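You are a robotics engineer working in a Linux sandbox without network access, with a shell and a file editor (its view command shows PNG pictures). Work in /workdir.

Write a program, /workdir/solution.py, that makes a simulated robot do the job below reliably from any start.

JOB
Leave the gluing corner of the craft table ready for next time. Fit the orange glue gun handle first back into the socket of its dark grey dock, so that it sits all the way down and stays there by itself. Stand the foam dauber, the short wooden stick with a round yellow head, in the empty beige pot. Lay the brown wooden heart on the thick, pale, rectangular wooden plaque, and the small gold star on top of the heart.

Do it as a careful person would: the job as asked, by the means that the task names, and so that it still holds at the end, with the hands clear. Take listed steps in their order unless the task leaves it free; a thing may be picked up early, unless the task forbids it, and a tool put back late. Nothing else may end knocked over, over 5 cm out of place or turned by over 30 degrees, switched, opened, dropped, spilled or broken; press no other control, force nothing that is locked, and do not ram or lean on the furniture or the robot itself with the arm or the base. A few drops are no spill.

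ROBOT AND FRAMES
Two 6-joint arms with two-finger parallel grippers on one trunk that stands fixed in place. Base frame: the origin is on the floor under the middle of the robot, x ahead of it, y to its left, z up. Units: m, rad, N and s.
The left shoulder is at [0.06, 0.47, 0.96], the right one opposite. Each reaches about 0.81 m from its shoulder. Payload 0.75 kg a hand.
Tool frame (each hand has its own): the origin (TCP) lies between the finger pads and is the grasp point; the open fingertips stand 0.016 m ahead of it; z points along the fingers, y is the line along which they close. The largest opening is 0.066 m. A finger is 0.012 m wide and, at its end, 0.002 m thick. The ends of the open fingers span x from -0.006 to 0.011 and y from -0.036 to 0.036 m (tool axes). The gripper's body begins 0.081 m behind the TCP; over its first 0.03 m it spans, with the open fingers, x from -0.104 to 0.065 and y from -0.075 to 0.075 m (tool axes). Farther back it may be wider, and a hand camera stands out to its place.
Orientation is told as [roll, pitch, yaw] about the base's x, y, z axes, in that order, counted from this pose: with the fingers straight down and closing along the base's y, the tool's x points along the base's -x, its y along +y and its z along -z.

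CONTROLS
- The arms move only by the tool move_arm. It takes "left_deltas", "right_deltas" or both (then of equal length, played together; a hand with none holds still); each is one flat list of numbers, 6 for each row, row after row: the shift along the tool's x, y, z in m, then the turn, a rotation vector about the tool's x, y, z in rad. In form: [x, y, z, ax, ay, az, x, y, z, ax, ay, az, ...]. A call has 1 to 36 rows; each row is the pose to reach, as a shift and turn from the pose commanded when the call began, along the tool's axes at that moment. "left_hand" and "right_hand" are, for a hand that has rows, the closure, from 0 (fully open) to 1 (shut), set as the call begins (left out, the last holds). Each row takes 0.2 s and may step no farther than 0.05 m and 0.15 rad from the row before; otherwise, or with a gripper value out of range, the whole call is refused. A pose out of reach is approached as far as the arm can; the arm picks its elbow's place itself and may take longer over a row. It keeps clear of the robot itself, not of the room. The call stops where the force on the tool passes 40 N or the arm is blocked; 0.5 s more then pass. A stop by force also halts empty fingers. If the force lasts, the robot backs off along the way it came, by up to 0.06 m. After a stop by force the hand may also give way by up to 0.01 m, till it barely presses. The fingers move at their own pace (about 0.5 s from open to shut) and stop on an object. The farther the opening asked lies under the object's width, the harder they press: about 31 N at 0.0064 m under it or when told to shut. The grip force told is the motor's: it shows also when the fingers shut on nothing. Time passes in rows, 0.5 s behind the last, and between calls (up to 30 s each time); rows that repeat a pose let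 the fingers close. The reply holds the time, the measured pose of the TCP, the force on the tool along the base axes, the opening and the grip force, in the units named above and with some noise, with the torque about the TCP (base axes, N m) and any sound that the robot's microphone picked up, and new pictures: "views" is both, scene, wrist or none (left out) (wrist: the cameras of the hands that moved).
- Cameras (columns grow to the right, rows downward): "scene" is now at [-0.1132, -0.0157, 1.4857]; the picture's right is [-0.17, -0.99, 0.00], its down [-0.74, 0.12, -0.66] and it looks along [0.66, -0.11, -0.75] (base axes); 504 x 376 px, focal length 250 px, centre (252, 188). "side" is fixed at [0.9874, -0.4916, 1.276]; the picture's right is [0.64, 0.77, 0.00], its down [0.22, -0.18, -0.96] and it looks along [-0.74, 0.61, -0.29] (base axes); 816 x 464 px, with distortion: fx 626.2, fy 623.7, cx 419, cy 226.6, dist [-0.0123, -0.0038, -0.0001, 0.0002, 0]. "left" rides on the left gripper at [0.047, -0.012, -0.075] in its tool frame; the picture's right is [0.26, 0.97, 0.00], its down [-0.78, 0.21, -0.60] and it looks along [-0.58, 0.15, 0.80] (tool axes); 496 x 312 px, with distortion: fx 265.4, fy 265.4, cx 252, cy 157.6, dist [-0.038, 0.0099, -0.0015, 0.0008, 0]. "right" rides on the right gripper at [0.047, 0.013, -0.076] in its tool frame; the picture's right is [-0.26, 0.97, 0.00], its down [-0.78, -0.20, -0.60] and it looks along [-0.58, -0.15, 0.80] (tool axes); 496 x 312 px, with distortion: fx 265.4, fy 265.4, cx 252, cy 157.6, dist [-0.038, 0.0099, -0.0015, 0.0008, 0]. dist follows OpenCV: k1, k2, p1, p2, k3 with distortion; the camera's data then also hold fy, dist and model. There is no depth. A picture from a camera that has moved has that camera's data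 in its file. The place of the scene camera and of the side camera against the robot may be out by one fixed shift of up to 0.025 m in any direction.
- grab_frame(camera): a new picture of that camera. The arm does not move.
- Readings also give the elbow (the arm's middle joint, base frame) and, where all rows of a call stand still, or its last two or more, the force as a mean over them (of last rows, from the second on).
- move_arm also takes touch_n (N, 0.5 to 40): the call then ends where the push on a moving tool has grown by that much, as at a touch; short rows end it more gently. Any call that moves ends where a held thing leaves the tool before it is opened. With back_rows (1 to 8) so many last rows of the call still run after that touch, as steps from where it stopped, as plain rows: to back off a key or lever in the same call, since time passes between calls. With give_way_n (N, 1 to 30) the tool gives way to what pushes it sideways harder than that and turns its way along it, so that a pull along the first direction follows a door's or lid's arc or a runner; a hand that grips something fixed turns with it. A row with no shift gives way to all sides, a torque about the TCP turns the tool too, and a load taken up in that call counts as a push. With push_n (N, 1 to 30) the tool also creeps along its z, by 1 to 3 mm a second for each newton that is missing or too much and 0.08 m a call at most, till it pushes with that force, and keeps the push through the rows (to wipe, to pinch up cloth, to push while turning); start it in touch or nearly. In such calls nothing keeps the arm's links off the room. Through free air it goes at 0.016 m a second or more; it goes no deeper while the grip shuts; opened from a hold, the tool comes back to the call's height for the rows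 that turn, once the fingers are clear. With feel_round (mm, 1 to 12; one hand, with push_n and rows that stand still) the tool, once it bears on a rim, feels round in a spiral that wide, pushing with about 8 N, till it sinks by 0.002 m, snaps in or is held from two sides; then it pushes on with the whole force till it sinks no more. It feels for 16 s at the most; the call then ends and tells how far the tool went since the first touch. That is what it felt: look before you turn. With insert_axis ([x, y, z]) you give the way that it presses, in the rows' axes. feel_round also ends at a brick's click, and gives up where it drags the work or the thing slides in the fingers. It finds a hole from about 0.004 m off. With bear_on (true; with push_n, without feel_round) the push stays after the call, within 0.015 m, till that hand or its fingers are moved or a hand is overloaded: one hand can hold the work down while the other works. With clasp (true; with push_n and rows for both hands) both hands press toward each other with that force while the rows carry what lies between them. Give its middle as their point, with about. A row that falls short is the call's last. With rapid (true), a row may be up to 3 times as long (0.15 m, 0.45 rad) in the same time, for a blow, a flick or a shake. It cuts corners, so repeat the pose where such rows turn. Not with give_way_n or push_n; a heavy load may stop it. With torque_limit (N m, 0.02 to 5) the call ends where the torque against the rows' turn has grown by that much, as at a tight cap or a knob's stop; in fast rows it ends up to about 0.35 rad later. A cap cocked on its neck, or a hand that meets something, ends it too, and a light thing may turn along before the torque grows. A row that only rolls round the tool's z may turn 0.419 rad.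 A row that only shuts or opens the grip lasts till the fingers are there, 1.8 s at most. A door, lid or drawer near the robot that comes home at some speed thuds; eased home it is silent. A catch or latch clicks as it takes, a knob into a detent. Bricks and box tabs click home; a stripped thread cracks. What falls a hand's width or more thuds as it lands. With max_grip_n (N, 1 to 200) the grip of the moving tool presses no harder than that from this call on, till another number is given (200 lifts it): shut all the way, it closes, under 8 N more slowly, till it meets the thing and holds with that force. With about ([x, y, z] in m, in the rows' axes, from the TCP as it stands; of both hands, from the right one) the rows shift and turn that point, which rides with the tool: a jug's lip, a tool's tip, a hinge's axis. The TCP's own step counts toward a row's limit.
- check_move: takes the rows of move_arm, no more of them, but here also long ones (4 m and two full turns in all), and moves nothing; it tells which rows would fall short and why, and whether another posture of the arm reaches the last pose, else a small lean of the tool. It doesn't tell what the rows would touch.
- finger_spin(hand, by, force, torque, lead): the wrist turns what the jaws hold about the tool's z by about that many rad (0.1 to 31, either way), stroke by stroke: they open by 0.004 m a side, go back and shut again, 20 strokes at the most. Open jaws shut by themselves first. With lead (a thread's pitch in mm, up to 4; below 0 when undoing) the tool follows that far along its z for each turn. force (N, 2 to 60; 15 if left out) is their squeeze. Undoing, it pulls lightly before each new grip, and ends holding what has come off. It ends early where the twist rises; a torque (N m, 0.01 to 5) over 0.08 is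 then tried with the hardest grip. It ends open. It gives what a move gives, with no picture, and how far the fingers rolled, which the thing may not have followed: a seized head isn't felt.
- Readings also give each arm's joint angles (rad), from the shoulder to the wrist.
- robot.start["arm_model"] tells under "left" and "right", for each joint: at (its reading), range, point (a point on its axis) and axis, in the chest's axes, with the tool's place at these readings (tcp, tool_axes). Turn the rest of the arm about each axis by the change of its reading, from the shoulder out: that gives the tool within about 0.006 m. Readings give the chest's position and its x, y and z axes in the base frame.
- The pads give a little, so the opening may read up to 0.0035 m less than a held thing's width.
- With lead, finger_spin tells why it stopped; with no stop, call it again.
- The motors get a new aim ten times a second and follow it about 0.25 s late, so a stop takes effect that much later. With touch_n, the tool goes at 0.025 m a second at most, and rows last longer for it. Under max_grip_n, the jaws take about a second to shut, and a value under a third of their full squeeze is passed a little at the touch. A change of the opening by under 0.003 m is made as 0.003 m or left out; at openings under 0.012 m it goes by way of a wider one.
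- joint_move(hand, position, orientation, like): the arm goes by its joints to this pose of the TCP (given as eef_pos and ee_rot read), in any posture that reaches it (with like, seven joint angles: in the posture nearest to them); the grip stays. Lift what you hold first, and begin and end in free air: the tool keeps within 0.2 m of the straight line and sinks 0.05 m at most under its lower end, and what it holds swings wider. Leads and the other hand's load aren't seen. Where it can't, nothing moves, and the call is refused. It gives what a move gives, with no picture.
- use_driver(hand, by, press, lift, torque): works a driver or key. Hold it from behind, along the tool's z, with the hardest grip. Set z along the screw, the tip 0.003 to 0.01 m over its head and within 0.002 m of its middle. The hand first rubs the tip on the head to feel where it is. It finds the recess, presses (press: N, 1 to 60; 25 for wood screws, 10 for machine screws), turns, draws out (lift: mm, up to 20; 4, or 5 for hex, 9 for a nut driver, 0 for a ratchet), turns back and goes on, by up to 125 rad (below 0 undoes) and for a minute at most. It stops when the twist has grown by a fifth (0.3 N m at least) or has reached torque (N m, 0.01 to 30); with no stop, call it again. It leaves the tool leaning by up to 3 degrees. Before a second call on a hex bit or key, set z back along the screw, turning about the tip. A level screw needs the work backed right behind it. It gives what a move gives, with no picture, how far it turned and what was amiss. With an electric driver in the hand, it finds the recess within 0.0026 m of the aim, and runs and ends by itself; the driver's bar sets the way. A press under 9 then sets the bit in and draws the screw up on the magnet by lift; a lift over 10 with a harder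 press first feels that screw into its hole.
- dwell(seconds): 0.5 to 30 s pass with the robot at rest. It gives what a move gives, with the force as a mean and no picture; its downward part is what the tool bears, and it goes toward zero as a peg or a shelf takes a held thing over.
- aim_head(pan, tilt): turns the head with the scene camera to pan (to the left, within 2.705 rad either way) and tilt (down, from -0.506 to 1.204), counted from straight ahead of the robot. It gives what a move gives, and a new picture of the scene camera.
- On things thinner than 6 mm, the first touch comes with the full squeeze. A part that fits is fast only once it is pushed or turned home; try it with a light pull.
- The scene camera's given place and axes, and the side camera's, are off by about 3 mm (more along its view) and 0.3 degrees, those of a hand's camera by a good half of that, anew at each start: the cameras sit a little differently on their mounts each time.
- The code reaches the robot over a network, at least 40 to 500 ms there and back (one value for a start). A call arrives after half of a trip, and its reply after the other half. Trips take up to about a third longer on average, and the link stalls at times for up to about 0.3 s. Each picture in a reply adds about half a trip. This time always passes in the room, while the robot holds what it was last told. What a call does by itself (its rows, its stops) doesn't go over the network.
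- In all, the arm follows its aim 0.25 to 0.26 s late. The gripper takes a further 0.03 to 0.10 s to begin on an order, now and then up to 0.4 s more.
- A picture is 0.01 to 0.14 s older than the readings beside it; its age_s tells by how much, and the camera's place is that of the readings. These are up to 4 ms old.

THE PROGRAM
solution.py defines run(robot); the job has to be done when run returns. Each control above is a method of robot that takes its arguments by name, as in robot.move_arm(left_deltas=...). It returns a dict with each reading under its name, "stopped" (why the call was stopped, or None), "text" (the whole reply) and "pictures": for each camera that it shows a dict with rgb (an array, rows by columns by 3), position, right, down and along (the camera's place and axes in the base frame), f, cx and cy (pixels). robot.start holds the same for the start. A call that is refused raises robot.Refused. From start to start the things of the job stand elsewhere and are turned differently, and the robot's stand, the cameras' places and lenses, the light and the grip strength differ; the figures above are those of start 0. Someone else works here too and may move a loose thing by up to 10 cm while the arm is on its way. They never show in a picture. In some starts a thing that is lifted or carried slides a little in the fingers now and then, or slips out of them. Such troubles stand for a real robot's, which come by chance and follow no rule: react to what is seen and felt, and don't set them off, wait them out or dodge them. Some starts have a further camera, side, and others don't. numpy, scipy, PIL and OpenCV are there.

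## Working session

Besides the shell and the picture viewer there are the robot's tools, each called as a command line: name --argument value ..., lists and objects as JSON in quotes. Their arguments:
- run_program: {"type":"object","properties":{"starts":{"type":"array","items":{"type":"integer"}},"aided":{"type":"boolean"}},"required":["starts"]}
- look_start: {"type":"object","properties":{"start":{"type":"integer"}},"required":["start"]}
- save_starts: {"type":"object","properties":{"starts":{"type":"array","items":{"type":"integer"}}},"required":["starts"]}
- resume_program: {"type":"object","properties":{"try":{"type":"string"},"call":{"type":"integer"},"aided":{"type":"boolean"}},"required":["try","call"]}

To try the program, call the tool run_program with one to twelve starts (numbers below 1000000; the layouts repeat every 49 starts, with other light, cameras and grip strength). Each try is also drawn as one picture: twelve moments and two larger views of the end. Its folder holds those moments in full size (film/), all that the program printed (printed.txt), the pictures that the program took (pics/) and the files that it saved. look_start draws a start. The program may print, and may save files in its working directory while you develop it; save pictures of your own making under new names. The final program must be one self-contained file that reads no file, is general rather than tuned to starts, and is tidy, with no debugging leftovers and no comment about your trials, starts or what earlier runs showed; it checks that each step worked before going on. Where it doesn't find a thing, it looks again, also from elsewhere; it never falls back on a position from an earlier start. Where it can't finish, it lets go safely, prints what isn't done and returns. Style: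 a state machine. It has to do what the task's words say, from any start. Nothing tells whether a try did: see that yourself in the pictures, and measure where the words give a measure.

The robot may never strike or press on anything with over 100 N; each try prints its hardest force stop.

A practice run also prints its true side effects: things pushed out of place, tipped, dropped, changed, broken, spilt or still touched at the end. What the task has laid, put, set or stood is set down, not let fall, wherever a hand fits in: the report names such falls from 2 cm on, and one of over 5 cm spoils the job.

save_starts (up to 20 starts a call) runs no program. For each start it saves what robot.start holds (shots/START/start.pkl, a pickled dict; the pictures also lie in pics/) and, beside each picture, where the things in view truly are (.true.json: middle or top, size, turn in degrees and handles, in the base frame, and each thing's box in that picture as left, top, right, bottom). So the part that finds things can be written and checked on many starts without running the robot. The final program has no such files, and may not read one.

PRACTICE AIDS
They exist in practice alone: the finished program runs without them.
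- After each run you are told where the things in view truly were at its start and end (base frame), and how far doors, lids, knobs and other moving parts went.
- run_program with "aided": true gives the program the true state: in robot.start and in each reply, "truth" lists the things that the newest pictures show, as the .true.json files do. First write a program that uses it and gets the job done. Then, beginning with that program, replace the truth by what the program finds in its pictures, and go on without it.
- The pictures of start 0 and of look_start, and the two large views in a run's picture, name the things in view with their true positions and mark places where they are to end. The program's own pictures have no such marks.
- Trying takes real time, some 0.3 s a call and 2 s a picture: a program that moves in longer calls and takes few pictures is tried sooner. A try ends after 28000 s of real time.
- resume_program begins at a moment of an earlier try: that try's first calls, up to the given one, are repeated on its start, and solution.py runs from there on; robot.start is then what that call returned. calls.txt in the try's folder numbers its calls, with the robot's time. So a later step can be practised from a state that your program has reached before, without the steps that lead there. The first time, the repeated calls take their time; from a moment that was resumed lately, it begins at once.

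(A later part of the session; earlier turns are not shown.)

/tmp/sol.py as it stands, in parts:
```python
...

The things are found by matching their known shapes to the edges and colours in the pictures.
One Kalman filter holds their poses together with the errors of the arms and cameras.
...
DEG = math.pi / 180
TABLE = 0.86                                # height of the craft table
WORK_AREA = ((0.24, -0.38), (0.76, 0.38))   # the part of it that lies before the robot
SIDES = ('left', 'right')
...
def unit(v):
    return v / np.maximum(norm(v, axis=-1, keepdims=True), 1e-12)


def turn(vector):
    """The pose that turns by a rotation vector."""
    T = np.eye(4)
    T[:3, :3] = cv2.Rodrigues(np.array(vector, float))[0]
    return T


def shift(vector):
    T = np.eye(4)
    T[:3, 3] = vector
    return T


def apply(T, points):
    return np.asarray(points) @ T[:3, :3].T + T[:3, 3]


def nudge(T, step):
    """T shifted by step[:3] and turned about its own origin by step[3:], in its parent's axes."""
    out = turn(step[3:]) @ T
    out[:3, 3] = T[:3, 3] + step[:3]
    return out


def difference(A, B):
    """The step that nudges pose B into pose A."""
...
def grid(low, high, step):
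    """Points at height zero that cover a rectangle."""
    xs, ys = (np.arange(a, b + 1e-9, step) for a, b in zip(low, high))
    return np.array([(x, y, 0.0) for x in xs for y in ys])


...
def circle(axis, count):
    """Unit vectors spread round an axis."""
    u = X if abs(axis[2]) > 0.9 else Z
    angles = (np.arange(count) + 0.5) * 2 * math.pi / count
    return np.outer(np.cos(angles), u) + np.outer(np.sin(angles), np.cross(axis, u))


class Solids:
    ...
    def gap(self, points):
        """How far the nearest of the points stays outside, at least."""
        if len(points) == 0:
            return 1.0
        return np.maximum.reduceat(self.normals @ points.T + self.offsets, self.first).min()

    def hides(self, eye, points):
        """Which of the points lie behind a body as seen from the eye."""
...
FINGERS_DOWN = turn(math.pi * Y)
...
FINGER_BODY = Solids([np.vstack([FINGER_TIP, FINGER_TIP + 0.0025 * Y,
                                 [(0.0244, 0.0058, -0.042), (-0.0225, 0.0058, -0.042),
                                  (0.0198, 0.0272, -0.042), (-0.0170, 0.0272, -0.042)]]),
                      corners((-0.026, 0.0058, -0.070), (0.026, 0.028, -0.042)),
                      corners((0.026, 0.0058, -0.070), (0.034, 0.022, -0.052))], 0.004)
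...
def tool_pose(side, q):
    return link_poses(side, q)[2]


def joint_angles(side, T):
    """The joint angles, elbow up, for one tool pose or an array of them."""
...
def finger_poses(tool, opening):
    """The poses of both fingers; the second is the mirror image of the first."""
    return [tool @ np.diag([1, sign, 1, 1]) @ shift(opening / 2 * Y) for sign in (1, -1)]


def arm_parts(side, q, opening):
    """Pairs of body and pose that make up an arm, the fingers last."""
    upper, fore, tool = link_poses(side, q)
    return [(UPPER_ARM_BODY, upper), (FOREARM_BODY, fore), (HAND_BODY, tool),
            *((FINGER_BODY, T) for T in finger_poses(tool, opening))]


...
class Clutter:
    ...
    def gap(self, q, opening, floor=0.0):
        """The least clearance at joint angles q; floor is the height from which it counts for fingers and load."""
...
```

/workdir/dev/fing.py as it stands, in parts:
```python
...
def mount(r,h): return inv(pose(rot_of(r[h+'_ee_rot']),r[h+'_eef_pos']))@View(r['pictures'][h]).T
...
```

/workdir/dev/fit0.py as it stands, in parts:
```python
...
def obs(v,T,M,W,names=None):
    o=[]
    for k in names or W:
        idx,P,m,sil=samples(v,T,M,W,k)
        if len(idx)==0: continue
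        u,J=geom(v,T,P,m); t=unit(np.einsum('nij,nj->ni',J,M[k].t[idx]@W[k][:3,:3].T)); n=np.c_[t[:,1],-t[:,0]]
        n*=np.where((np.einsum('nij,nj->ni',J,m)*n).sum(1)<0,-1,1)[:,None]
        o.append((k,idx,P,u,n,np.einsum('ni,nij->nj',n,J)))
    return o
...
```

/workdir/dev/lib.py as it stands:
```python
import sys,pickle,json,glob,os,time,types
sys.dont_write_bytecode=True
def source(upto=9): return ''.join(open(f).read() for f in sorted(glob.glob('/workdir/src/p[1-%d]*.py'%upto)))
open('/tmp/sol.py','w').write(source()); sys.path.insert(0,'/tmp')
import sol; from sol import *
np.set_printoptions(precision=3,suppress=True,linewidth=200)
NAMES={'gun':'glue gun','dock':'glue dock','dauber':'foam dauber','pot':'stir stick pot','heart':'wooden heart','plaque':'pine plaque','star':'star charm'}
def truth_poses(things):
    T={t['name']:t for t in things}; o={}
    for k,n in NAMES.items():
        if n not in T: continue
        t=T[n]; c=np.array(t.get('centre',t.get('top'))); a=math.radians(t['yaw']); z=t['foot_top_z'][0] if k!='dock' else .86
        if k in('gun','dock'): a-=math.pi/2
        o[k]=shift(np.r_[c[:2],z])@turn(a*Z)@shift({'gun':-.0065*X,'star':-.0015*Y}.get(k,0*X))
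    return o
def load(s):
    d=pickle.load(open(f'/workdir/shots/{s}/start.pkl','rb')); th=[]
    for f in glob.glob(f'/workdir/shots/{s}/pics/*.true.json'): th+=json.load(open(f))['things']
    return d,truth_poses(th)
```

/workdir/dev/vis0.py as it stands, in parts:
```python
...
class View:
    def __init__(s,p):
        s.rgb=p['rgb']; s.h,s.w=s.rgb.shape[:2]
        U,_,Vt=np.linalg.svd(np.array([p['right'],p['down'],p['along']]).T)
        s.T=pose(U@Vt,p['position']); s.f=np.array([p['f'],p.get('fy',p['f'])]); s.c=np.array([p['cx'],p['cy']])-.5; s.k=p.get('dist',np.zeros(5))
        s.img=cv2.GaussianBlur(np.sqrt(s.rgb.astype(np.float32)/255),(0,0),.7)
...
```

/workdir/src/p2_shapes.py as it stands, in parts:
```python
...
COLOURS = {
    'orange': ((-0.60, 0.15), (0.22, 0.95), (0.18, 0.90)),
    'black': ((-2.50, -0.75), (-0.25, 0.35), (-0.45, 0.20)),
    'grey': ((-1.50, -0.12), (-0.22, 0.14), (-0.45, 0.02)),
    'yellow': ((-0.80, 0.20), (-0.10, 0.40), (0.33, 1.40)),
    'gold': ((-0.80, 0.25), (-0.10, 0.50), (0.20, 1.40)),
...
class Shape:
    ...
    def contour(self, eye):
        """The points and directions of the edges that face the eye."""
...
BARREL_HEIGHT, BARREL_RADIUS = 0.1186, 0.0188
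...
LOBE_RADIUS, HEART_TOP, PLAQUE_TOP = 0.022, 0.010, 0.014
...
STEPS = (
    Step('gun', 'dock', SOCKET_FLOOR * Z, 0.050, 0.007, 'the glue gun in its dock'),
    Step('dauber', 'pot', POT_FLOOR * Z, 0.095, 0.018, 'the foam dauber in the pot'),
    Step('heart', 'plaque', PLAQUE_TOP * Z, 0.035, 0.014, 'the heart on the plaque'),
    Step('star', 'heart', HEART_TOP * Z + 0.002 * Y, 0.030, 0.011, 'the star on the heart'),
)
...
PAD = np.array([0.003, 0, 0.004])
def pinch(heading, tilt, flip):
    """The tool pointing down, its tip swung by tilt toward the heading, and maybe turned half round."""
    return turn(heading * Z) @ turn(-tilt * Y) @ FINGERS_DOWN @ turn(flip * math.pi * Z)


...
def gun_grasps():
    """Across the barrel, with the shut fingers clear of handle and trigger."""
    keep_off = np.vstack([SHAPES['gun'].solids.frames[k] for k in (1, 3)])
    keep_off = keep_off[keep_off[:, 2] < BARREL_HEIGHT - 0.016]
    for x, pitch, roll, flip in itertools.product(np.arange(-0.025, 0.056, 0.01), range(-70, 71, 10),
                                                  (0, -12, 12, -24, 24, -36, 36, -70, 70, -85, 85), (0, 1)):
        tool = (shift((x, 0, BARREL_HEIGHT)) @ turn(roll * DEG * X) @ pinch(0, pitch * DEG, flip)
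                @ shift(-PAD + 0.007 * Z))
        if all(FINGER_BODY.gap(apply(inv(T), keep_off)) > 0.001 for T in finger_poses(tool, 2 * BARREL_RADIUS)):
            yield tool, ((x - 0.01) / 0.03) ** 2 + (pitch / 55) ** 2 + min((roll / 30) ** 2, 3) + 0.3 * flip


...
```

```bash
cd /workdir/src; python - <<'E'
s=open('p2_shapes.py').read()
s=s.replace("""    for x, pitch, roll, flip in itertools.product(np.arange(-0.025, 0.056, 0.01), range(-70, 71, 10),
                                                  (0, -12, 12, -24, 24, -36, 36, -70, 70, -85, 85), (0, 1)):
        tool = (shift((x, 0, BARREL_HEIGHT)) @ turn(roll * DEG * X) @ pinch(0, pitch * DEG, flip)
                @ shift(-PAD + 0.007 * Z))""","""    for x, pitch, roll, flip in itertools.product(np.arange(-0.02, 0.051, 0.01), range(-70, 71, 10),
                                                  range(-84, 85, 12), (0, 1)):
        tool = shift((x, 0, BARREL_HEIGHT)) @ turn(roll * DEG * X) @ pinch(0, pitch * DEG, flip) @ shift(-PAD + 0.004 * Z)""")
open('p2_shapes.py','w').write(s)
E
cat > p3_pictures.py <<'E'
# ---------------------------------------------------------------------------------- pictures

ORIENTATIONS = 8


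class View:
    """One picture as from a pinhole camera. World.prepare sets its pose and what the robot hides."""

    def __init__(self, camera, picture):
        self.camera = camera
        self.focal = np.array([picture['f'], picture.get('fy', picture['f'])], float)
        self.centre = np.array([picture['cx'], picture['cy']], float) - 0.5
        rgb = np.ascontiguousarray(picture['rgb'][..., :3])
        if 'dist' in picture:
            matrix = np.array([[self.focal[0], 0, self.centre[0]], [0, self.focal[1], self.centre[1]], [0, 0, 1]])
            rgb = cv2.undistort(rgb, matrix, np.array(picture['dist'], float))
        self.size = np.array(rgb.shape[1::-1])
        self.rgb = cv2.GaussianBlur(rgb.astype(np.float32), (0, 0), 0.5)
        self.image = cv2.GaussianBlur(np.sqrt(rgb.astype(np.float32) / 255), (0, 0), 0.6)
        self.given = shift(picture['position'])
        self.given[:3, :3] = Rotation.from_matrix(np.c_[picture['right'], picture['down'], picture['along']]).as_matrix()
        self.pose = self.given
        self.blocked = np.zeros(rgb.shape[:2], np.uint8)
        self.table_colour, self.grain = np.median(self.rgb, (0, 1)), 0.003
        self._maps = {}

    @property
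    def eye(self):
        return self.pose[:3, 3]

    def local(self, points):
        return (points - self.eye) @ self.pose[:3, :3]

    def project(self, points):
        local = self.local(points)
        pixels = local[..., :2] / np.maximum(local[..., 2:], 0.005) * self.focal + self.centre
        return np.where(local[..., 2:] > 0.005, pixels, -999.0)

    def pixel_size(self, point):
        return max(self.local(point)[2], 0.03) / self.focal[0]

    def across(self, points, directions):
        """For edges: their normals in the picture, and how far they move along these per metre of shift."""
        local = self.local(points)
        rates = np.eye(2, 3) - local[:, :2, None] / local[:, None, 2:] * Z
        rates = (rates * self.focal[:, None] / local[:, None, 2:]) @ self.pose[:3, :3].T
        normals = unit(np.einsum('nij,nj->ni', rates, directions))[:, ::-1] * (1, -1)
        return normals, np.einsum('ni,nij->nj', normals, rates)

    @staticmethod
    def at(image, pixels):
        if pixels.size == 0:
            return np.zeros(pixels.shape[:-1] + image.shape[2:])
        flat = pixels.astype(np.float32).reshape(len(pixels), -1, 2)
        values = cv2.remap(image, flat, None, cv2.INTER_LINEAR, borderMode=cv2.BORDER_REPLICATE)
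        return values.reshape(pixels.shape[:-1] + image.shape[2:])

    def shows(self, points):
        """Which points fall into the picture and beside the robot."""
        pixels = self.project(points)
        return ((pixels > 3) & (pixels < self.size - 4)).all(1) & (self.at(self.blocked, pixels) == 0)

    def block(self, points, margin):
        """Marks the part of the picture that a convex body covers, with a margin in pixels."""
        pixels = self.project(points[self.local(points)[:, 2] > 0.008])
        if len(pixels) > 2:
            hull = cv2.convexHull(np.round(pixels).astype(np.int32))
            cv2.fillConvexPoly(self.blocked, hull, 255)
            cv2.polylines(self.blocked, [hull], True, 255, int(2 * margin + 1))

    def sample_table(self, points):
        """Takes the table's colour and the strength of its grain from points that mostly lie on it."""
        pixels = self.project(points[self.shows(points)])
        if len(pixels) >= 20:
            colours = self.at(self.rgb, pixels)
            self.table_colour = np.median(colours[colours[:, 1] >= np.percentile(colours[:, 1], 30)], 0)
            step = self.at(self.image, pixels + 0.35) - self.at(self.image, pixels - 0.35)
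            self.grain = float(np.clip(np.percentile(norm(step, axis=1), 35), 0.002, 0.008))
        self._maps = {}

    def find_edges(self, pixels, normals, reach):
        """The offsets along the normals, and the strengths, of the likeliest edges within reach."""
        steps = np.arange(-reach - 1, reach + 1.01, 0.5)
        lines = pixels[:, None] + steps[:, None] * normals[:, None]
        along = (normals[:, ::-1] * (1, -1))[:, None]
        profile = sum(self.at(self.image, lines + k * along) for k in (-1, 0, 1)) / 3
        slope = norm(profile[:, 2:] - profile[:, :-2], axis=2)
        before, middle, after, steps = slope[:, :-2], slope[:, 1:-1], slope[:, 2:], steps[2:-2]
        merit = (middle >= before) * (middle >= after) * np.sqrt(middle) * np.exp(-(steps / reach) ** 2)
        best = np.arange(len(pixels)), merit.argmax(1)
        bend = np.minimum(before[best] - 2 * middle[best] + after[best], -1e-6)
        offsets = steps[best[1]] + np.clip(0.25 * (before[best] - after[best]) / bend, -0.5, 0.5)
        return offsets, np.where(merit[best] > 0, middle[best], 0)

    def sureness(self, strengths):
        """From 0 to 1: how far edges of these strengths stand out from the grain."""
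        return strengths ** 2 / (strengths ** 2 + (3 * self.grain) ** 2)

    def _framed(self, maps, neutral):
        maps = np.where(self.blocked == 0, np.array(maps, np.float32), np.float32(neutral))
        maps[:, [0, -1], :] = maps[:, :, [0, -1]] = neutral
        return maps

    def edge_maps(self, tolerance):
        """For each orientation: how surely an edge lies within the tolerance (pixels) of each pixel."""
        if tolerance not in self._maps:
            dx, dy = (cv2.Sobel(self.image, cv2.CV_32F, k, 1 - k, scale=1 / 8) for k in (1, 0))
            angles = np.arange(ORIENTATIONS) * math.pi / ORIENTATIONS
            slopes = np.array([norm(dx * math.cos(a) + dy * math.sin(a), axis=2) for a in angles])
            slopes = np.maximum(slopes - 1.4 * np.roll(slopes, ORIENTATIONS // 2, 0), 0) * (self.blocked == 0)
            disc = cv2.getStructuringElement(cv2.MORPH_ELLIPSE, (2 * (tolerance // 2) + 1,) * 2)
            self._maps[tolerance] = self._framed(
                [cv2.GaussianBlur(cv2.dilate(s / (s + 4 * self.grain), disc), (0, 0), 0.3 + 0.35 * tolerance)
                 for s in slopes.astype(np.float32)], 0.15)
        return self._maps[tolerance]

    def colour_maps(self):
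        """For each of COLOURS: how well each pixel fits it."""
        if 'colours' not in self._maps:
            red, green, blue = np.log((self.rgb + 12) / (self.table_colour + 12)).transpose(2, 0, 1)
            measures = ((red, 0.15), (red - green, 0.05), (green - blue, 0.07))
            self._maps['colours'] = self._framed(
                [np.exp(-sum(((value - np.clip(value, *bounds)) / soft) ** 2
                             for (value, soft), bounds in zip(measures, ranges))) for ranges in COLOURS.values()], 0.35)
        return self._maps['colours']

    def mean_of(self, maps, layers, points, offsets):
        """For each offset: the mean that the maps hold at the points shifted by it, each point in its own layer."""
        local = self.local(points).T.astype(np.float32)[:, None] + (offsets @ self.pose[:3, :3]).T.astype(np.float32)[..., None]
        depth = np.maximum(local[2], np.float32(0.005))
        column, row = (np.clip(local[k] / depth * np.float32(self.focal[k]) + np.float32(self.centre[k] + 0.5),
                               0, self.size[k] - 1).astype(np.int32) for k in (0, 1))
        return maps.ravel()[(layers * self.size[1] + row) * self.size[0] + column].mean(1)

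    def edge_layers(self, points, directions):
        normals = self.across(points, directions)[0]
        return np.round(np.arctan2(normals[:, 1], normals[:, 0]) * ORIENTATIONS / math.pi).astype(int) % ORIENTATIONS

    def match(self, name, pose, offsets, tolerance):
        """How well a thing fits the picture when its pose is shifted by each of the offsets."""
        shape = SHAPES[name]
        colour = self.mean_of(self.colour_maps(), shape.spot_colour, apply(pose, shape.spot), offsets)
        scores = np.zeros(len(offsets))
        likely = np.flatnonzero(colour > 0.42)
        tiles = np.floor(offsets[likely] / 0.12) @ (1, 100, 10000)
        for tile in np.unique(tiles):
            group = likely[tiles == tile]
            middle = offsets[group].mean(0)
            eye = apply(inv(pose), self.eye - middle)
            points, directions = shape.contour(eye)
            keep = np.flatnonzero(~shape.solids.hides(eye, points))
            keep = keep[::len(keep) // 70 + 1]
            points, directions = apply(pose, points[keep]), directions[keep] @ pose[:3, :3].T
            layers = self.edge_layers(points + middle, directions)
            scores[group] = self.mean_of(self.edge_maps(tolerance), layers, points, offsets[group]) * (0.4 + 0.6 * colour[group])
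        return scores

    def candidates(self, name, poses, offsets, count):
        """The best-fitting distinct poses among all of the poses, each shifted by all of the offsets."""
        tolerance = int(np.clip(round(0.003 / self.pixel_size(poses[0][:3, 3] + offsets.mean(0))), 1, 7))
        found = []
        for pose in poses:
            scores = self.match(name, pose, offsets, tolerance)
            for _ in range(3):
                k = scores.argmax()
                if scores[k] > 0.15:
                    found.append((scores[k], shift(offsets[k]) @ pose))
                scores[norm(offsets - offsets[k], axis=1) < 0.012] = 0
        distinct = []
        for _, pose in sorted(found, key=lambda item: -item[0]):
            steps = [difference(pose, other) for other in distinct]
            if len(distinct) < count and all(norm(step[:3]) > 0.008 or norm(step[3:]) > 0.3 for step in steps):
                distinct.append(pose)
        return distinct


def resting_poses(name, height, rests):
    """A thing at the origin of a surface of this height, in all of its turns."""
    shape = SHAPES[name]
    for rest in rests:
        period = 2 * math.pi if rest[2, 2] < 0.9 else 2 * math.pi / shape.symmetry if shape.symmetry else 0.01
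        for yaw in np.linspace(0, period, math.ceil(period * max(shape.extent, 0.03) / 0.006), endpoint=False):
            yield shift(height * Z) @ turn(yaw * Z) @ rest


E
cat > p4_world.py <<'E'
# ---------------------------------------------------------------------------------- the filter

BLOCKS = [(side, part) for side in SIDES for part in ('joints', 'flex', 'mount')] + ['scene', *SHAPES]
SLOT = {block: np.arange(6 * k, 6 * k + 6) for k, block in enumerate(BLOCKS)}
STATES = 6 * len(BLOCKS)
IDENTITY = np.eye(4)


def spread(shifts, degrees):
    """The covariance of a pose from its standard deviations."""
    return np.diag(np.r_[np.broadcast_to(shifts, 3), np.broadcast_to(degrees, 3) * DEG] ** 2)


FLEX = spread(0.0008, 0.2)
NEWLY_FOUND = spread((0.015, 0.015, 0.0004), (0.3, 0.3, 12))
SET_DOWN = spread((0.003, 0.003, 0.0015), (1.2, 1.2, 4))
IN_FINGERS = spread((0.002, 0.0008, 0.002), (2.5, 5, 2.5))

# The three edges of a finger that its own camera sees against the room.
FINGER_EDGES = np.array([((0.0058, 0.0001, 0.0159), (0.0008, 0.0001, 0.0159)),
                         ((-0.0039, 0.0007, 0.0098), (-0.0176, 0.0045, -0.0289)),
                         ((0.0092, 0.0052, 0.0096), (0.0162, 0.0198, -0.0246))])

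# What a picture tells of a thing: the share of its outline in view, and the shares of that outline
# and of its coloured spots that the picture bears out.
Evidence = namedtuple('Evidence', 'share edges colour')
# The least share of borne-out edges to go on believing in a thing, and to accept it at a new place.
EDGES_NEEDED = {'dock': (0.42, 0.55), 'gun': (0.42, 0.55), 'heart': (0.45, 0.6), 'pot': (0.45, 0.55),
                'dauber': (0.4, 0.5), 'plaque': (0.35, 0.48), 'star': (0.35, 0.45)}


def read_pose(reply, side):
    T = shift(reply[f'{side}_eef_pos'])
    T[:3, :3] = Rotation.from_euler('xyz', reply[f'{side}_ee_rot']).as_matrix()
    return T @ FINGERS_DOWN


class World:
    """The true poses of hands, cameras and things, as far as readings and pictures tell them.

    An arm's state is an offset for each joint, a small flex of the tool that fades as the arm moves,
    and the error of its camera's mount. A thing's state nudges a base pose, on the table or in a hand.
    """

    def __init__(self, start):
        self.x, self.P = np.zeros(STATES), np.zeros((STATES, STATES))
        self.base, self.holder, self.known = {}, {}, set()
        self.q, self.opening, self.overview = {}, {}, None
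        self.reset('scene', spread(0.013, 0.4))
        for side in SIDES:
            self.reset((side, 'joints'), np.diag(np.radians([1.2, 0.8, 0.8, 3.2, 1.0, 3.0]) ** 2))
            self.reset((side, 'flex'), FLEX)
            self.reset((side, 'mount'), spread(0.0018, 0.25))
        self.read(start)
        self.mount = {side: inv(read_pose(start, side)) @ View(side, start['pictures'][side]).given for side in SIDES}

    def fork(self):
        twin = copy.copy(self)
        for field in ('x', 'P', 'base', 'holder', 'known'):
            setattr(twin, field, getattr(self, field).copy())
        return twin

    def reset(self, block, covariance):
        slot = SLOT[block]
        self.x[slot] = self.P[slot] = self.P[:, slot] = 0
        self.loosen(block, covariance)

    def loosen(self, block, covariance):
        self.P[np.ix_(SLOT[block], SLOT[block])] += covariance

    def read(self, reply):
        """Takes in the arms' readings."""
        for side in SIDES:
            q = joint_angles(side, read_pose(reply, side))
            travel = norm(q - self.q.get(side, q))
            kept, flex = math.exp(-travel / 0.5), SLOT[side, 'flex']
            self.x[flex] *= kept
            self.P[flex] *= kept
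            self.P[:, flex] *= kept
            self.loosen((side, 'flex'), (1 - kept ** 2) * FLEX)
            self.loosen((side, 'joints'), travel * (0.05 * DEG) ** 2 * np.eye(6))
            self.q[side], self.opening[side] = q, reply[f'{side}_grip_width']

    # Poses, at the present state or at another one.

    def joints(self, side):
        return self.q[side] + self.x[SLOT[side, 'joints']]

    def tool(self, side, x=None):
        x = self.x if x is None else x
        return tool_pose(side, self.q[side] + x[SLOT[side, 'joints']]) @ nudge(IDENTITY, x[SLOT[side, 'flex']])

    def readings_for(self, side, tool):
        """The joint readings at which the tool truly has this pose."""
        unflexed = tool @ inv(nudge(IDENTITY, self.x[SLOT[side, 'flex']]))
        return joint_angles(side, unflexed) - self.x[SLOT[side, 'joints']]

    def camera(self, view, x):
        if view.camera == 'scene':
            return nudge(view.given, x[SLOT['scene']])
        side = view.camera
        return self.tool(side, x) @ nudge(inv(tool_pose(side, self.q[side])) @ view.given, x[SLOT[side, 'mount']])

    def in_hand(self, name):
        return nudge(self.base[name], self.x[SLOT[name]])

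    def thing(self, name, x=None):
        x = self.x if x is None else x
        T = nudge(self.base[name], x[SLOT[name]])
        return self.tool(self.holder[name], x) @ T if name in self.holder else T

    def things(self, without=()):
        """The poses of the things that aren't held, also of those that have gone missing from there."""
        return {name: self.thing(name) for name in self.base if name not in without and name not in self.holder}

    def arm(self, side, with_load=False):
        load = [(SHAPES[name].solids, self.thing(name)) for name in self.holder if self.holder[name] == side]
        return arm_parts(side, self.joints(side), self.opening[side]) + (load if with_load else [])

    def jacobian(self, pose_at, blocks):
        J, here = np.zeros((6, STATES)), pose_at(self.x)
        for k in np.concatenate([SLOT[block] for block in blocks if block in SLOT]):
            x = self.x.copy()
            x[k] += 1e-4
            J[:, k] = difference(pose_at(x), here) / 1e-4
        return J

    def thing_jacobian(self, name):
        side = self.holder.get(name)
        return self.jacobian(lambda x: self.thing(name, x), [name, (side, 'joints'), (side, 'flex')])

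    def camera_jacobian(self, view):
        blocks = [view.camera] + [(view.camera, part) for part in ('joints', 'flex', 'mount')]
        return self.jacobian(lambda x: self.camera(view, x), blocks)

    # What happens to things.

    def put(self, name, pose, covariance):
        self.holder.pop(name, None)
        self.base[name] = pose
        self.known.add(name)
        self.reset(name, covariance)

    def hold(self, name, side, in_hand):
        self.put(name, in_hand, np.zeros((6, 6)))
        self.holder[name] = side
        self.may_slide(name, 1.0)

    def may_slide(self, name, scale):
        """Allows for a held thing having shifted or turned about the fingertips."""
        lever = np.eye(6)
        lever[:3, 3:] = np.cross(np.eye(3), self.in_hand(name)[:3, 3] - PAD).T
        self.loosen(name, scale ** 2 * lever @ IN_FINGERS @ lever.T)

    # Pictures.

    def prepare(self, view):
        """Sets a view's pose, masks the robot in it and samples the table's colour."""
        view.pose = self.camera(view, self.x)
        view.blocked[:] = 0
        for side in SIDES:
            doubt = math.sqrt(self.P[(SLOT[side, 'joints'][3],) * 2]) * 0.3 + 0.006
            parts = self.arm(side)
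            if side == view.camera:
                parts = [(FINGER_BODY, T) for T in finger_poses(self.tool(side), self.opening[side])]
                doubt = 0.0012 + 2 * math.sqrt(self.P[(SLOT[side, 'mount'][0],) * 2])
            for body, T in parts:
                for frame in body.frames:
                    view.block(apply(T, frame), min(doubt / view.pixel_size(T[:3, 3]), 30))
        table = grid(*WORK_AREA, 0.012) + TABLE * Z
        places = [T[:2, 3] for T in self.things().values()] or [np.mean(WORK_AREA, 0)]
        view.sample_table(table[cKDTree(places).query(table[:, :2])[0] < (0.1 if len(places) > 2 else 0.2)])

    def unhidden(self, view, points):
        shown = view.shows(points)
        for name in self.known:
            T = inv(self.thing(name))
            if shown.any():
                shown[shown] = ~SHAPES[name].solids.hides(apply(T, view.eye), apply(T, points[shown]))
        return shown

    def outline(self, view, name):
        """A thing's visible edge samples, in its own frame, and their share of those that face the camera."""
        T, shape = self.thing(name), SHAPES[name]
        eye = apply(inv(T), view.eye)
        points, directions = shape.contour(eye)
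        shown = self.unhidden(view, apply(T, points))
        return points[shown], directions[shown], shown.sum() / max((~shape.solids.hides(eye, points)).sum(), 1)

    def evidence(self, view, name):
        T, shape = self.thing(name), SHAPES[name]
        points, directions, share = self.outline(view, name)
        if len(points) < 8:
            return Evidence(0.0, 0.0, 0.0)
        points = apply(T, points)
        offsets, strengths = view.find_edges(view.project(points), view.across(points, directions @ T[:3, :3].T)[0], 2)
        tolerance = max(0.9, 0.0008 / view.pixel_size(points.mean(0)))
        edges = np.mean(view.sureness(strengths) * np.exp(-(offsets / tolerance) ** 4))
        spots = apply(T, shape.spot)
        shown = self.unhidden(view, spots + unit(view.eye - spots) * shape.spot_depth[:, None])
        columns, rows = np.round(view.project(spots[shown])).astype(int).T
        colour = view.colour_maps()[shape.spot_colour[shown], rows, columns].mean() if shown.sum() > 1 else 0.6
        return Evidence(share, edges, colour)

    def bears_out(self, view, name):
        evidence = self.evidence(view, name)
        return evidence.edges > EDGES_NEEDED[name][0] and evidence.colour > 0.35

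    def correct(self, prior, J, errors, weights, scale):
        """One robust step from the present state toward the measured errors; returns the information used."""
        step = np.zeros(STATES)
        for _ in range(4):
            weighted = J.T * (weights / (1 + ((errors - J @ step) / scale) ** 2) ** 2)
            information = weighted @ J
            step = np.linalg.solve(np.eye(STATES) + self.P @ information, self.P @ weighted @ errors + prior - self.x)
        self.x = self.x + step
        return information

    def settle_on(self, information):
        self.P = np.linalg.solve(np.eye(STATES) + self.P @ information, self.P)
        self.P = (self.P + self.P.T) / 2

    @staticmethod
    def edge_rows(view, points, directions, pose, pose_jacobian, camera_jacobian):
        """Pixels and normals of edge samples given in a moving frame, and how the state shifts them."""
        points = apply(pose, points)
        normals, rates = view.across(points, directions @ pose[:3, :3].T)
        J = (np.c_[rates, np.cross(points - pose[:3, 3], rates)] @ pose_jacobian
             - np.c_[rates, np.cross(points - view.eye, rates)] @ camera_jacobian)
        return view.project(points), normals, J

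    def fit(self, view, names, reaches, prior=None):
        """Updates the state from the edges of these things, seeking them within ever smaller reaches."""
        prior = self.x.copy() if prior is None else prior
        camera, moves = self.camera_jacobian(view), {name: self.thing_jacobian(name) for name in names}
        information = np.zeros((STATES, STATES))
        for count, reach in enumerate(reaches):
            view.pose = self.camera(view, self.x)
            if count % 3 == 0:
                outlines = {name: self.outline(view, name)[:2] for name in names}
            rows = [self.edge_rows(view, *outlines[name], self.thing(name), moves[name], camera) for name in names]
            if sum(len(row[0]) for row in rows) < 8:
                break
            pixels, normals, J = (np.concatenate(column) for column in zip(*rows))
            offsets, strengths = view.find_edges(pixels, normals, reach)
            information = self.correct(prior, J, offsets, 0.6 * view.sureness(strengths), 0.4 + 0.3 * reach)
        self.settle_on(information)
        view.pose = self.camera(view, self.x)

    def fit_fingers(self, view):
        """Finds where a hand's camera sits from the edges of the open fingers."""
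        side, prior = view.camera, self.x.copy()
        points = np.concatenate([np.linspace(a, b, count) for (a, b), count in zip(FINGER_EDGES, (4, 12, 12))])
        directions = np.repeat(unit(FINGER_EDGES[:, 1] - FINGER_EDGES[:, 0]), (4, 12, 12), 0)
        camera = self.camera_jacobian(view)
        moves = self.jacobian(lambda x: self.tool(side, x), [(side, 'joints'), (side, 'flex')])
        for reach in (14, 10, 7, 5, 3, 3):
            view.pose = self.camera(view, self.x)
            rows = [self.edge_rows(view, apply(T, points), directions @ T[:3, :3].T, self.tool(side), moves, camera)
                    for T in finger_poses(IDENTITY, self.opening[side])]
            pixels, normals, J = (np.concatenate(column) for column in zip(*rows))
            offsets = view.find_edges(pixels, normals, reach)[0]
            beside = [view.at(view.image, pixels + (offsets + d)[:, None] * normals).max(1) for d in (-4, 4)]
            clear = ((np.minimum(*beside) < 0.5) & (np.maximum(*beside) > 0.62)
                     & ((pixels > 8) & (pixels < view.size - 8)).all(1))
            information = self.correct(prior, J, offsets, 0.6 * clear, reach / 3)
        self.settle_on(information)

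    def align(self, view, names):
        """Where the camera's pose is much in doubt, brings the outlines of the things roughly onto the picture."""
        camera, prior = self.camera_jacobian(view), self.x.copy()
        outlines = {name: self.outline(view, name) for name in names}
        names = [name for name in names if len(outlines[name][0])]
        if not names:
            return
        points = np.vstack([apply(self.thing(name), outlines[name][0]) for name in names])
        directions = np.vstack([outlines[name][1] @ self.thing(name)[:3, :3].T for name in names])
        moves = {name: self.thing_jacobian(name) for name in names}

        def rows():
            found = [self.edge_rows(view, outlines[name][0], np.tile(axis @ self.thing(name)[:3, :3], (len(outlines[name][0]), 1)),
                                    self.thing(name), moves[name], camera)
                     for axis in view.pose[:3, :2].T for name in names]
            return (np.concatenate(column) for column in zip(*found))

        J = list(rows())[2]
        doubt = np.sqrt(np.median(((J @ self.P) * J).sum(1)))
        if doubt < 2.5:
            return
        span, start, best = int(min(3.5 * doubt + 4, 75)), view.pose, (-1.0, None)
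        maps = np.pad(view.edge_maps(3), ((0, 0), (2 * span, 2 * span), (2 * span, 2 * span)), constant_values=0.15)
        for roll in np.linspace(-1, 1, 9) * min(0.8 * doubt, 8) * DEG:
            view.pose = start @ turn(roll * Z)
            pixels = np.clip(np.round(view.project(points)), -span, view.size + span - 1).astype(int)
            total = sum(maps[layer, row + span:row + 3 * span + 1, column + span:column + 3 * span + 1]
                        for layer, (column, row) in zip(view.edge_layers(points, directions), pixels))
            if total.max() > best[0]:
                best = (total.max(), view.project(points) + np.unravel_index(total.argmax(), total.shape)[::-1] - span)
        for _ in range(3):
            view.pose = self.camera(view, self.x)
            pixels, normals, J = rows()
            self.correct(prior, J, ((np.vstack([best[1]] * 2) - pixels) * normals).sum(1), 4.0 / len(J), 1e3)
        view.pose = self.camera(view, self.x)

    def track(self, view):
        """Refines the state from the known things in a view; returns those that it bears out."""
        names = sorted(name for name in self.known if self.outline(view, name)[2] > 0.15)
        start = self.fork()
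        start.align(view, sorted(self.known - set(self.holder)))
        for _ in range(3):
            trial = start.fork()
            trial.fit(view, names, (6, 5, 4, 3, 2.5, 2, 2), self.x)
            seen = [name for name in names if trial.bears_out(view, name)]
            if seen == names or not seen:
                break
            names = seen
        if seen:
            self.x, self.P = trial.x, trial.P
        view.pose = self.camera(view, self.x)
        return set(seen)

    def adopt(self, view, name, poses):
        """Fits a thing at each of the poses and keeps the best, if the picture bears it out well."""
        best = (EDGES_NEEDED[name][1], None)
        for pose in poses:
            trial = self.fork()
            if name in self.holder:
                trial.hold(name, self.holder[name], inv(self.tool(self.holder[name])) @ pose)
            else:
                trial.put(name, pose, NEWLY_FOUND)
            reach = np.clip(0.004 / view.pixel_size(pose[:3, 3]), 2, 8)
            trial.fit(view, [name], np.linspace(reach, 2, 6))
            evidence = trial.evidence(view, name)
            if evidence.share > (0.2 if name in self.holder else 0.55) and evidence.colour > 0.5 and not trial.overlaps(name):
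                best = max(best, (evidence.edges * (0.7 + 0.3 * evidence.colour), trial), key=lambda option: option[0])
            view.pose = self.camera(view, self.x)
        if best[1]:
            vars(self).update(vars(best[1]))
            view.pose = self.camera(view, self.x)
        return best[1] is not None

    def overlaps(self, name):
        """Whether a thing would stand inside another that is not made to take it."""
        points = apply(self.thing(name), SHAPES[name].solids.points)
        paired = {other for step in STEPS[:2] for other in step[:2] if name in step[:2]}
        return any(SHAPES[other].solids.gap(apply(inv(self.thing(other)), points)) < -0.004
                   for other in self.known - paired - {name} if other not in self.holder)

    def search(self, view, name, near=None, fallen=False):
        """Seeks a thing on the table, all over the work area or near a point, and on the things that can bear it."""
        places = grid(*WORK_AREA, 0.003 if name == 'star' else 0.004)
        if near is not None:
            places = places[norm(places[:, :2] - near[:2], axis=1) < 0.15]
        places = places[view.shows(places + TABLE * Z)]
        surfaces = [(TABLE, places)]
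        for other, top in (('plaque', PLAQUE_TOP), ('heart', HEART_TOP), ('dock', 0.013)):
            if name in ('heart', 'star') and other in self.known and other != name:
                T = self.thing(other)
                on_it = norm(places[:, :2] - T[:2, 3], axis=1) < SHAPES[other].extent
                surfaces.append((T[2, 3] + top, places[on_it]))
        poses = []
        for height, places in surfaces:
            for rest in SHAPES[name].rests[:None if fallen else 1] if len(places) else []:
                poses += view.candidates(name, list(resting_poses(name, height, [rest])), places, 5)
        return self.adopt(view, name, poses)

    def search_in_hand(self, view, name):
        """Seeks a held thing that has slid along the fingers or turned between them."""
        tool, in_hand = self.tool(self.holder[name]), self.in_hand(name)
        poses = [tool @ shift(PAD) @ turn(pitch * DEG * Y) @ turn(yaw * DEG * Z) @ shift(-PAD) @ in_hand
                 for pitch in range(-36, 37, 4) for yaw in (-14, -7, 0, 7, 14)]
        slides = grid((-0.014, -0.014), (0.014, 0.014), 0.002) @ tool[:3, [0, 2, 1]].T
        return self.adopt(view, name, view.candidates(name, poses, slides, 5))

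    def see(self, view, wanted, fallen=()):
        """Takes in a picture and seeks the wanted things if they aren't where they were; returns the things seen."""
        side = view.camera
        if side in SIDES and self.opening[side] > 0.05 and side not in self.holder.values():
            if self.P[(SLOT[side, 'mount'][0],) * 2] > 0.0003 ** 2:
                self.fit_fingers(view)
        for name in self.known - set(self.holder):
            self.loosen(name, spread((0.0002, 0.0002, 0), (0, 0, 0.1)))
        self.prepare(view)
        seen = self.track(view)
        for name in (name for name in SHAPES if name in wanted and name not in seen):
            if name in self.holder:
                found = self.search_in_hand(view, name)
            elif name in self.known:
                share = self.outline(view, name)[2]
                found = share > 0.5 and self.search(view, name, self.thing(name)[:3, 3], name in fallen)
            else:
                found = self.search(view, name, fallen=name in fallen)
            seen |= {name} if found else set()
        if side == 'scene' and not self.holder:
            self.overview = view
        return seen

    def bare_spots(self, name):
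        """Where a thing may be stood for a while: where it is, and where the overview shows bare table."""
        view, spots = self.overview, [np.r_[self.thing(name)[:2, 3], TABLE]]
        around = np.vstack([0.02 * circle(Z, 6), 0.042 * circle(Z, 12)])
        places = grid(*WORK_AREA, 0.025) + TABLE * Z
        bare = view.mean_of(view.colour_maps(), list(COLOURS).index('pale'), around, places)
        return spots + list(places[bare > 0.9])


E
cat > /workdir/dev/draw.py <<'E'
from lib import *
def draw(w,v,sc=2,names=None,text=''):
    im=cv2.resize(v.rgb.astype(np.uint8)[...,::-1],None,fx=sc,fy=sc,interpolation=cv2.INTER_CUBIC)
    for c in cv2.findContours(cv2.resize(v.blocked,None,fx=sc,fy=sc,interpolation=0),cv2.RETR_LIST,cv2.CHAIN_APPROX_SIMPLE)[0]: cv2.polylines(im,[c],True,(255,0,255),1)
    for k in names or w.known:
        P=w.outline(v,k)[0]
        for u in v.project(apply(w.thing(k),P)): cv2.circle(im,tuple(np.round((u+.5)*sc-.5).astype(int).tolist()),1 if sc>1.6 else 0,(0,255,0) if sc>1.6 else (255,0,0),-1)
    cv2.putText(im,text,(4,16),0,.5,(255,255,255),3); cv2.putText(im,text,(4,16),0,.5,(0,0,0),1)
    return im
def montage(ims,cols,path):
    h=max(i.shape[0] for i in ims); w=max(i.shape[1] for i in ims)
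    ims=[np.pad(i,((0,h-i.shape[0]),(0,w-i.shape[1]),(0,0))) for i in ims]; ims+=[ims[0]*0]*(-len(ims)%cols)
    cv2.imwrite(path,np.vstack([np.hstack(ims[i:i+cols]) for i in range(0,len(ims),cols)]))
def err(name,T,Tt):
    d=difference(T,Tt); sy=SHAPES[name].symmetry; a=np.degrees(np.arctan2(*(Tt[:3,:3].T@T[:3,0])[1::-1]))
    a=0 if not sy else (a+180/sy)%(360/sy)-180/sy
    return np.r_[d[:3]*1000,a]
E
cat > /workdir/dev/vis1.py <<'E'
import sys; sys.path.insert(0,'/workdir/dev')
from draw import *
ims=[]
for s in map(int,sys.argv[1:]) if sys.argv[1:] else range(40):
    d,W=load(s); w=World(d); t0=time.time()
    for c in('scene','left','right'):
        if c!='scene' and abs(d[c+'_eef_pos'][1])>.4: continue
        v=View(c,d['pictures'][c]); seen=w.see(v,set(SHAPES)); o='%2d %-5s'%(s,c)
        for k in SHAPES:
            if k not in w.known: o+='|%-20s'%(k[:3]+' -'); continue
            e=err(k,w.thing(k),W[k]); e[:2]-=err('dock',w.thing('dock'),W['dock'])[:2] if 'dock' in w.known and k!='dock' else 0; ev=w.evidence(v,k)
            o+='|%-20s'%('%s%s%.0f,%.0f %d %d %d'%(k[:3],' ' if k in seen else '?',np.hypot(*e[:2]),e[3],*(np.array(ev)*99)))
        print(o,'%.0fs'%(time.time()-t0),flush=True)
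        if len(ims)<6: ims.append(draw(w,v,1.3,text='%d %s'%(s,c)))
montage(ims,3,'/workdir/pics/a3.png')
E
cd /workdir; timeout 500 python dev/vis1.py 0 1 2 3
```

```text
Traceback (most recent call last):
  File "/workdir/dev/vis1.py", line 8, in <module>
    v=View(c,d['pictures'][c]); seen=w.see(v,set(SHAPES)); o='%2d %-5s'%(s,c)
                                     ~~~~~^^^^^^^^^^^^^^^
  File "/tmp/sol.py", line 1039, in see
    found = self.search(view, name, fallen=name in fallen)
  File "/tmp/sol.py", line 1001, in search
    places = places[view.shows(places + TABLE * Z)]
                    ~~~~~~~~~~^^^^^^^^^^^^^^^^^^^^
  File "/tmp/sol.py", line 523, in shows
    return ((pixels > 3) & (pixels < self.size - 4)).all(1) & (self.at(self.blocked, pixels) == 0)
                                                               ~~~~~~~^^^^^^^^^^^^^^^^^^^^^^
  File "/tmp/sol.py", line 517, in at
    values = cv2.remap(image, flat, None, cv2.INTER_LINEAR, borderMode=cv2.BORDER_REPLICATE)
cv2.error: OpenCV(4.12.0) /io/opencv/modules/imgproc/src/imgwarp.cpp:1713: error: (-215:Assertion failed) dst.cols < SHRT_MAX && dst.rows < SHRT_MAX && src.cols < SHRT_MAX && src.rows < SHRT_MAX in function 'remap'
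```

```bash
cd /workdir/src; python - <<'E'
s=open('p3_pictures.py').read()
s=s.replace("""        pixels = self.project(points)
        return ((pixels > 3) & (pixels < self.size - 4)).all(1) & (self.at(self.blocked, pixels) == 0)
""","""        pixels = self.project(points)
        columns, rows = np.clip(pixels + 0.5, 0, self.size - 1).astype(int).T
        return ((pixels > 3) & (pixels < self.size - 4)).all(1) & (self.blocked[rows, columns] == 0)
""")
open('p3_pictures.py','w').write(s)
E
wc -l *; cd /workdir; timeout 500 python dev/vis1.py 0 1 2 3
```

```text
  194 p1_geometry.py
  268 p2_shapes.py
  186 p3_pictures.py
  406 p4_world.py
  224 p5_planning.py
 1278 total
 0 scene|doc -               |gun 17,-1 73 81 86  |hea 12,3 99 81 99   |pot 15,0 59 80 99   |dau 11,0 99 93 97   |pla 12,-1 99 74 99  |sta 13,1 99 90 99    10s
 0 left |doc 12,1 97 76 85   |gun 3,1 27 48 99    |hea 4,5 72 60 99    |pot 2,0 99 61 99    |dau 3,0 99 77 91    |pla 5,-0 31 62 99   |sta?3,1 0 0 0        13s
 0 right|doc?9,0 0 0 0       |gun 3,0 82 83 88    |hea 4,4 80 62 99    |pot?2,0 0 0 0       |dau?3,0 0 0 0       |pla 5,-0 99 68 99   |sta 147,-10 96 45 99 14s
 1 scene|doc -               |gun 9,-5 99 80 94   |hea 5,-0 99 90 99   |pot -               |dau 6,0 84 92 99    |pla 7,-1 99 80 99   |sta 343,-11 99 61 99 9s
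 1 left |doc 5,0 96 76 85    |gun?2,-5 10 58 59   |hea 2,1 57 67 99    |pot 2,0 99 60 99    |dau 1,0 99 86 99    |pla 3,-1 28 77 99   |sta?348,-11 0 0 0    11s
 2 scene|doc -               |gun -               |hea 5,2 99 88 99    |pot 9,0 72 71 99    |dau 7,0 99 84 97    |pla 218,-3 94 58 99 |sta 196,13 99 70 85  9s
 2 left |doc 8,-0 97 74 85   |gun 494,180 99 60 65|hea 2,2 54 63 59    |pot 1,0 99 57 99    |dau 1,0 99 69 92    |pla?210,-3 57 12 99 |sta 244,11 71 50 99  15s
 2 right|doc?8,-0 0 0 0      |gun?494,180 0 0 0   |hea 1,2 36 45 59    |pot?1,0 10 13 99    |dau?1,0 0 0 0       |pla 216,15 66 66 86 |sta?244,11 99 27 99  16s
 3 scene|doc 13,0 86 80 84   |gun 3,-0 79 87 86   |hea 1,-1 99 92 99   |pot -               |dau -               |pla 3,-1 99 72 98   |sta 3,-1 99 81 99    10s
 3 left |doc 13,0 5 91 59    |gun?3,-0 0 0 0      |hea?0,-1 0 0 0      |pot 7,0 99 61 99    |dau -               |pla 3,-1 29 46 99   |sta?3,-1 0 0 0       11s
 3 right|doc 9,0 43 62 71    |gun 2,-0 99 76 99   |hea 1,-1 53 73 99   |pot?5,0 0 0 0       |dau -               |pla 2,-1 56 75 99   |sta 4,1 99 70 84     11s
```

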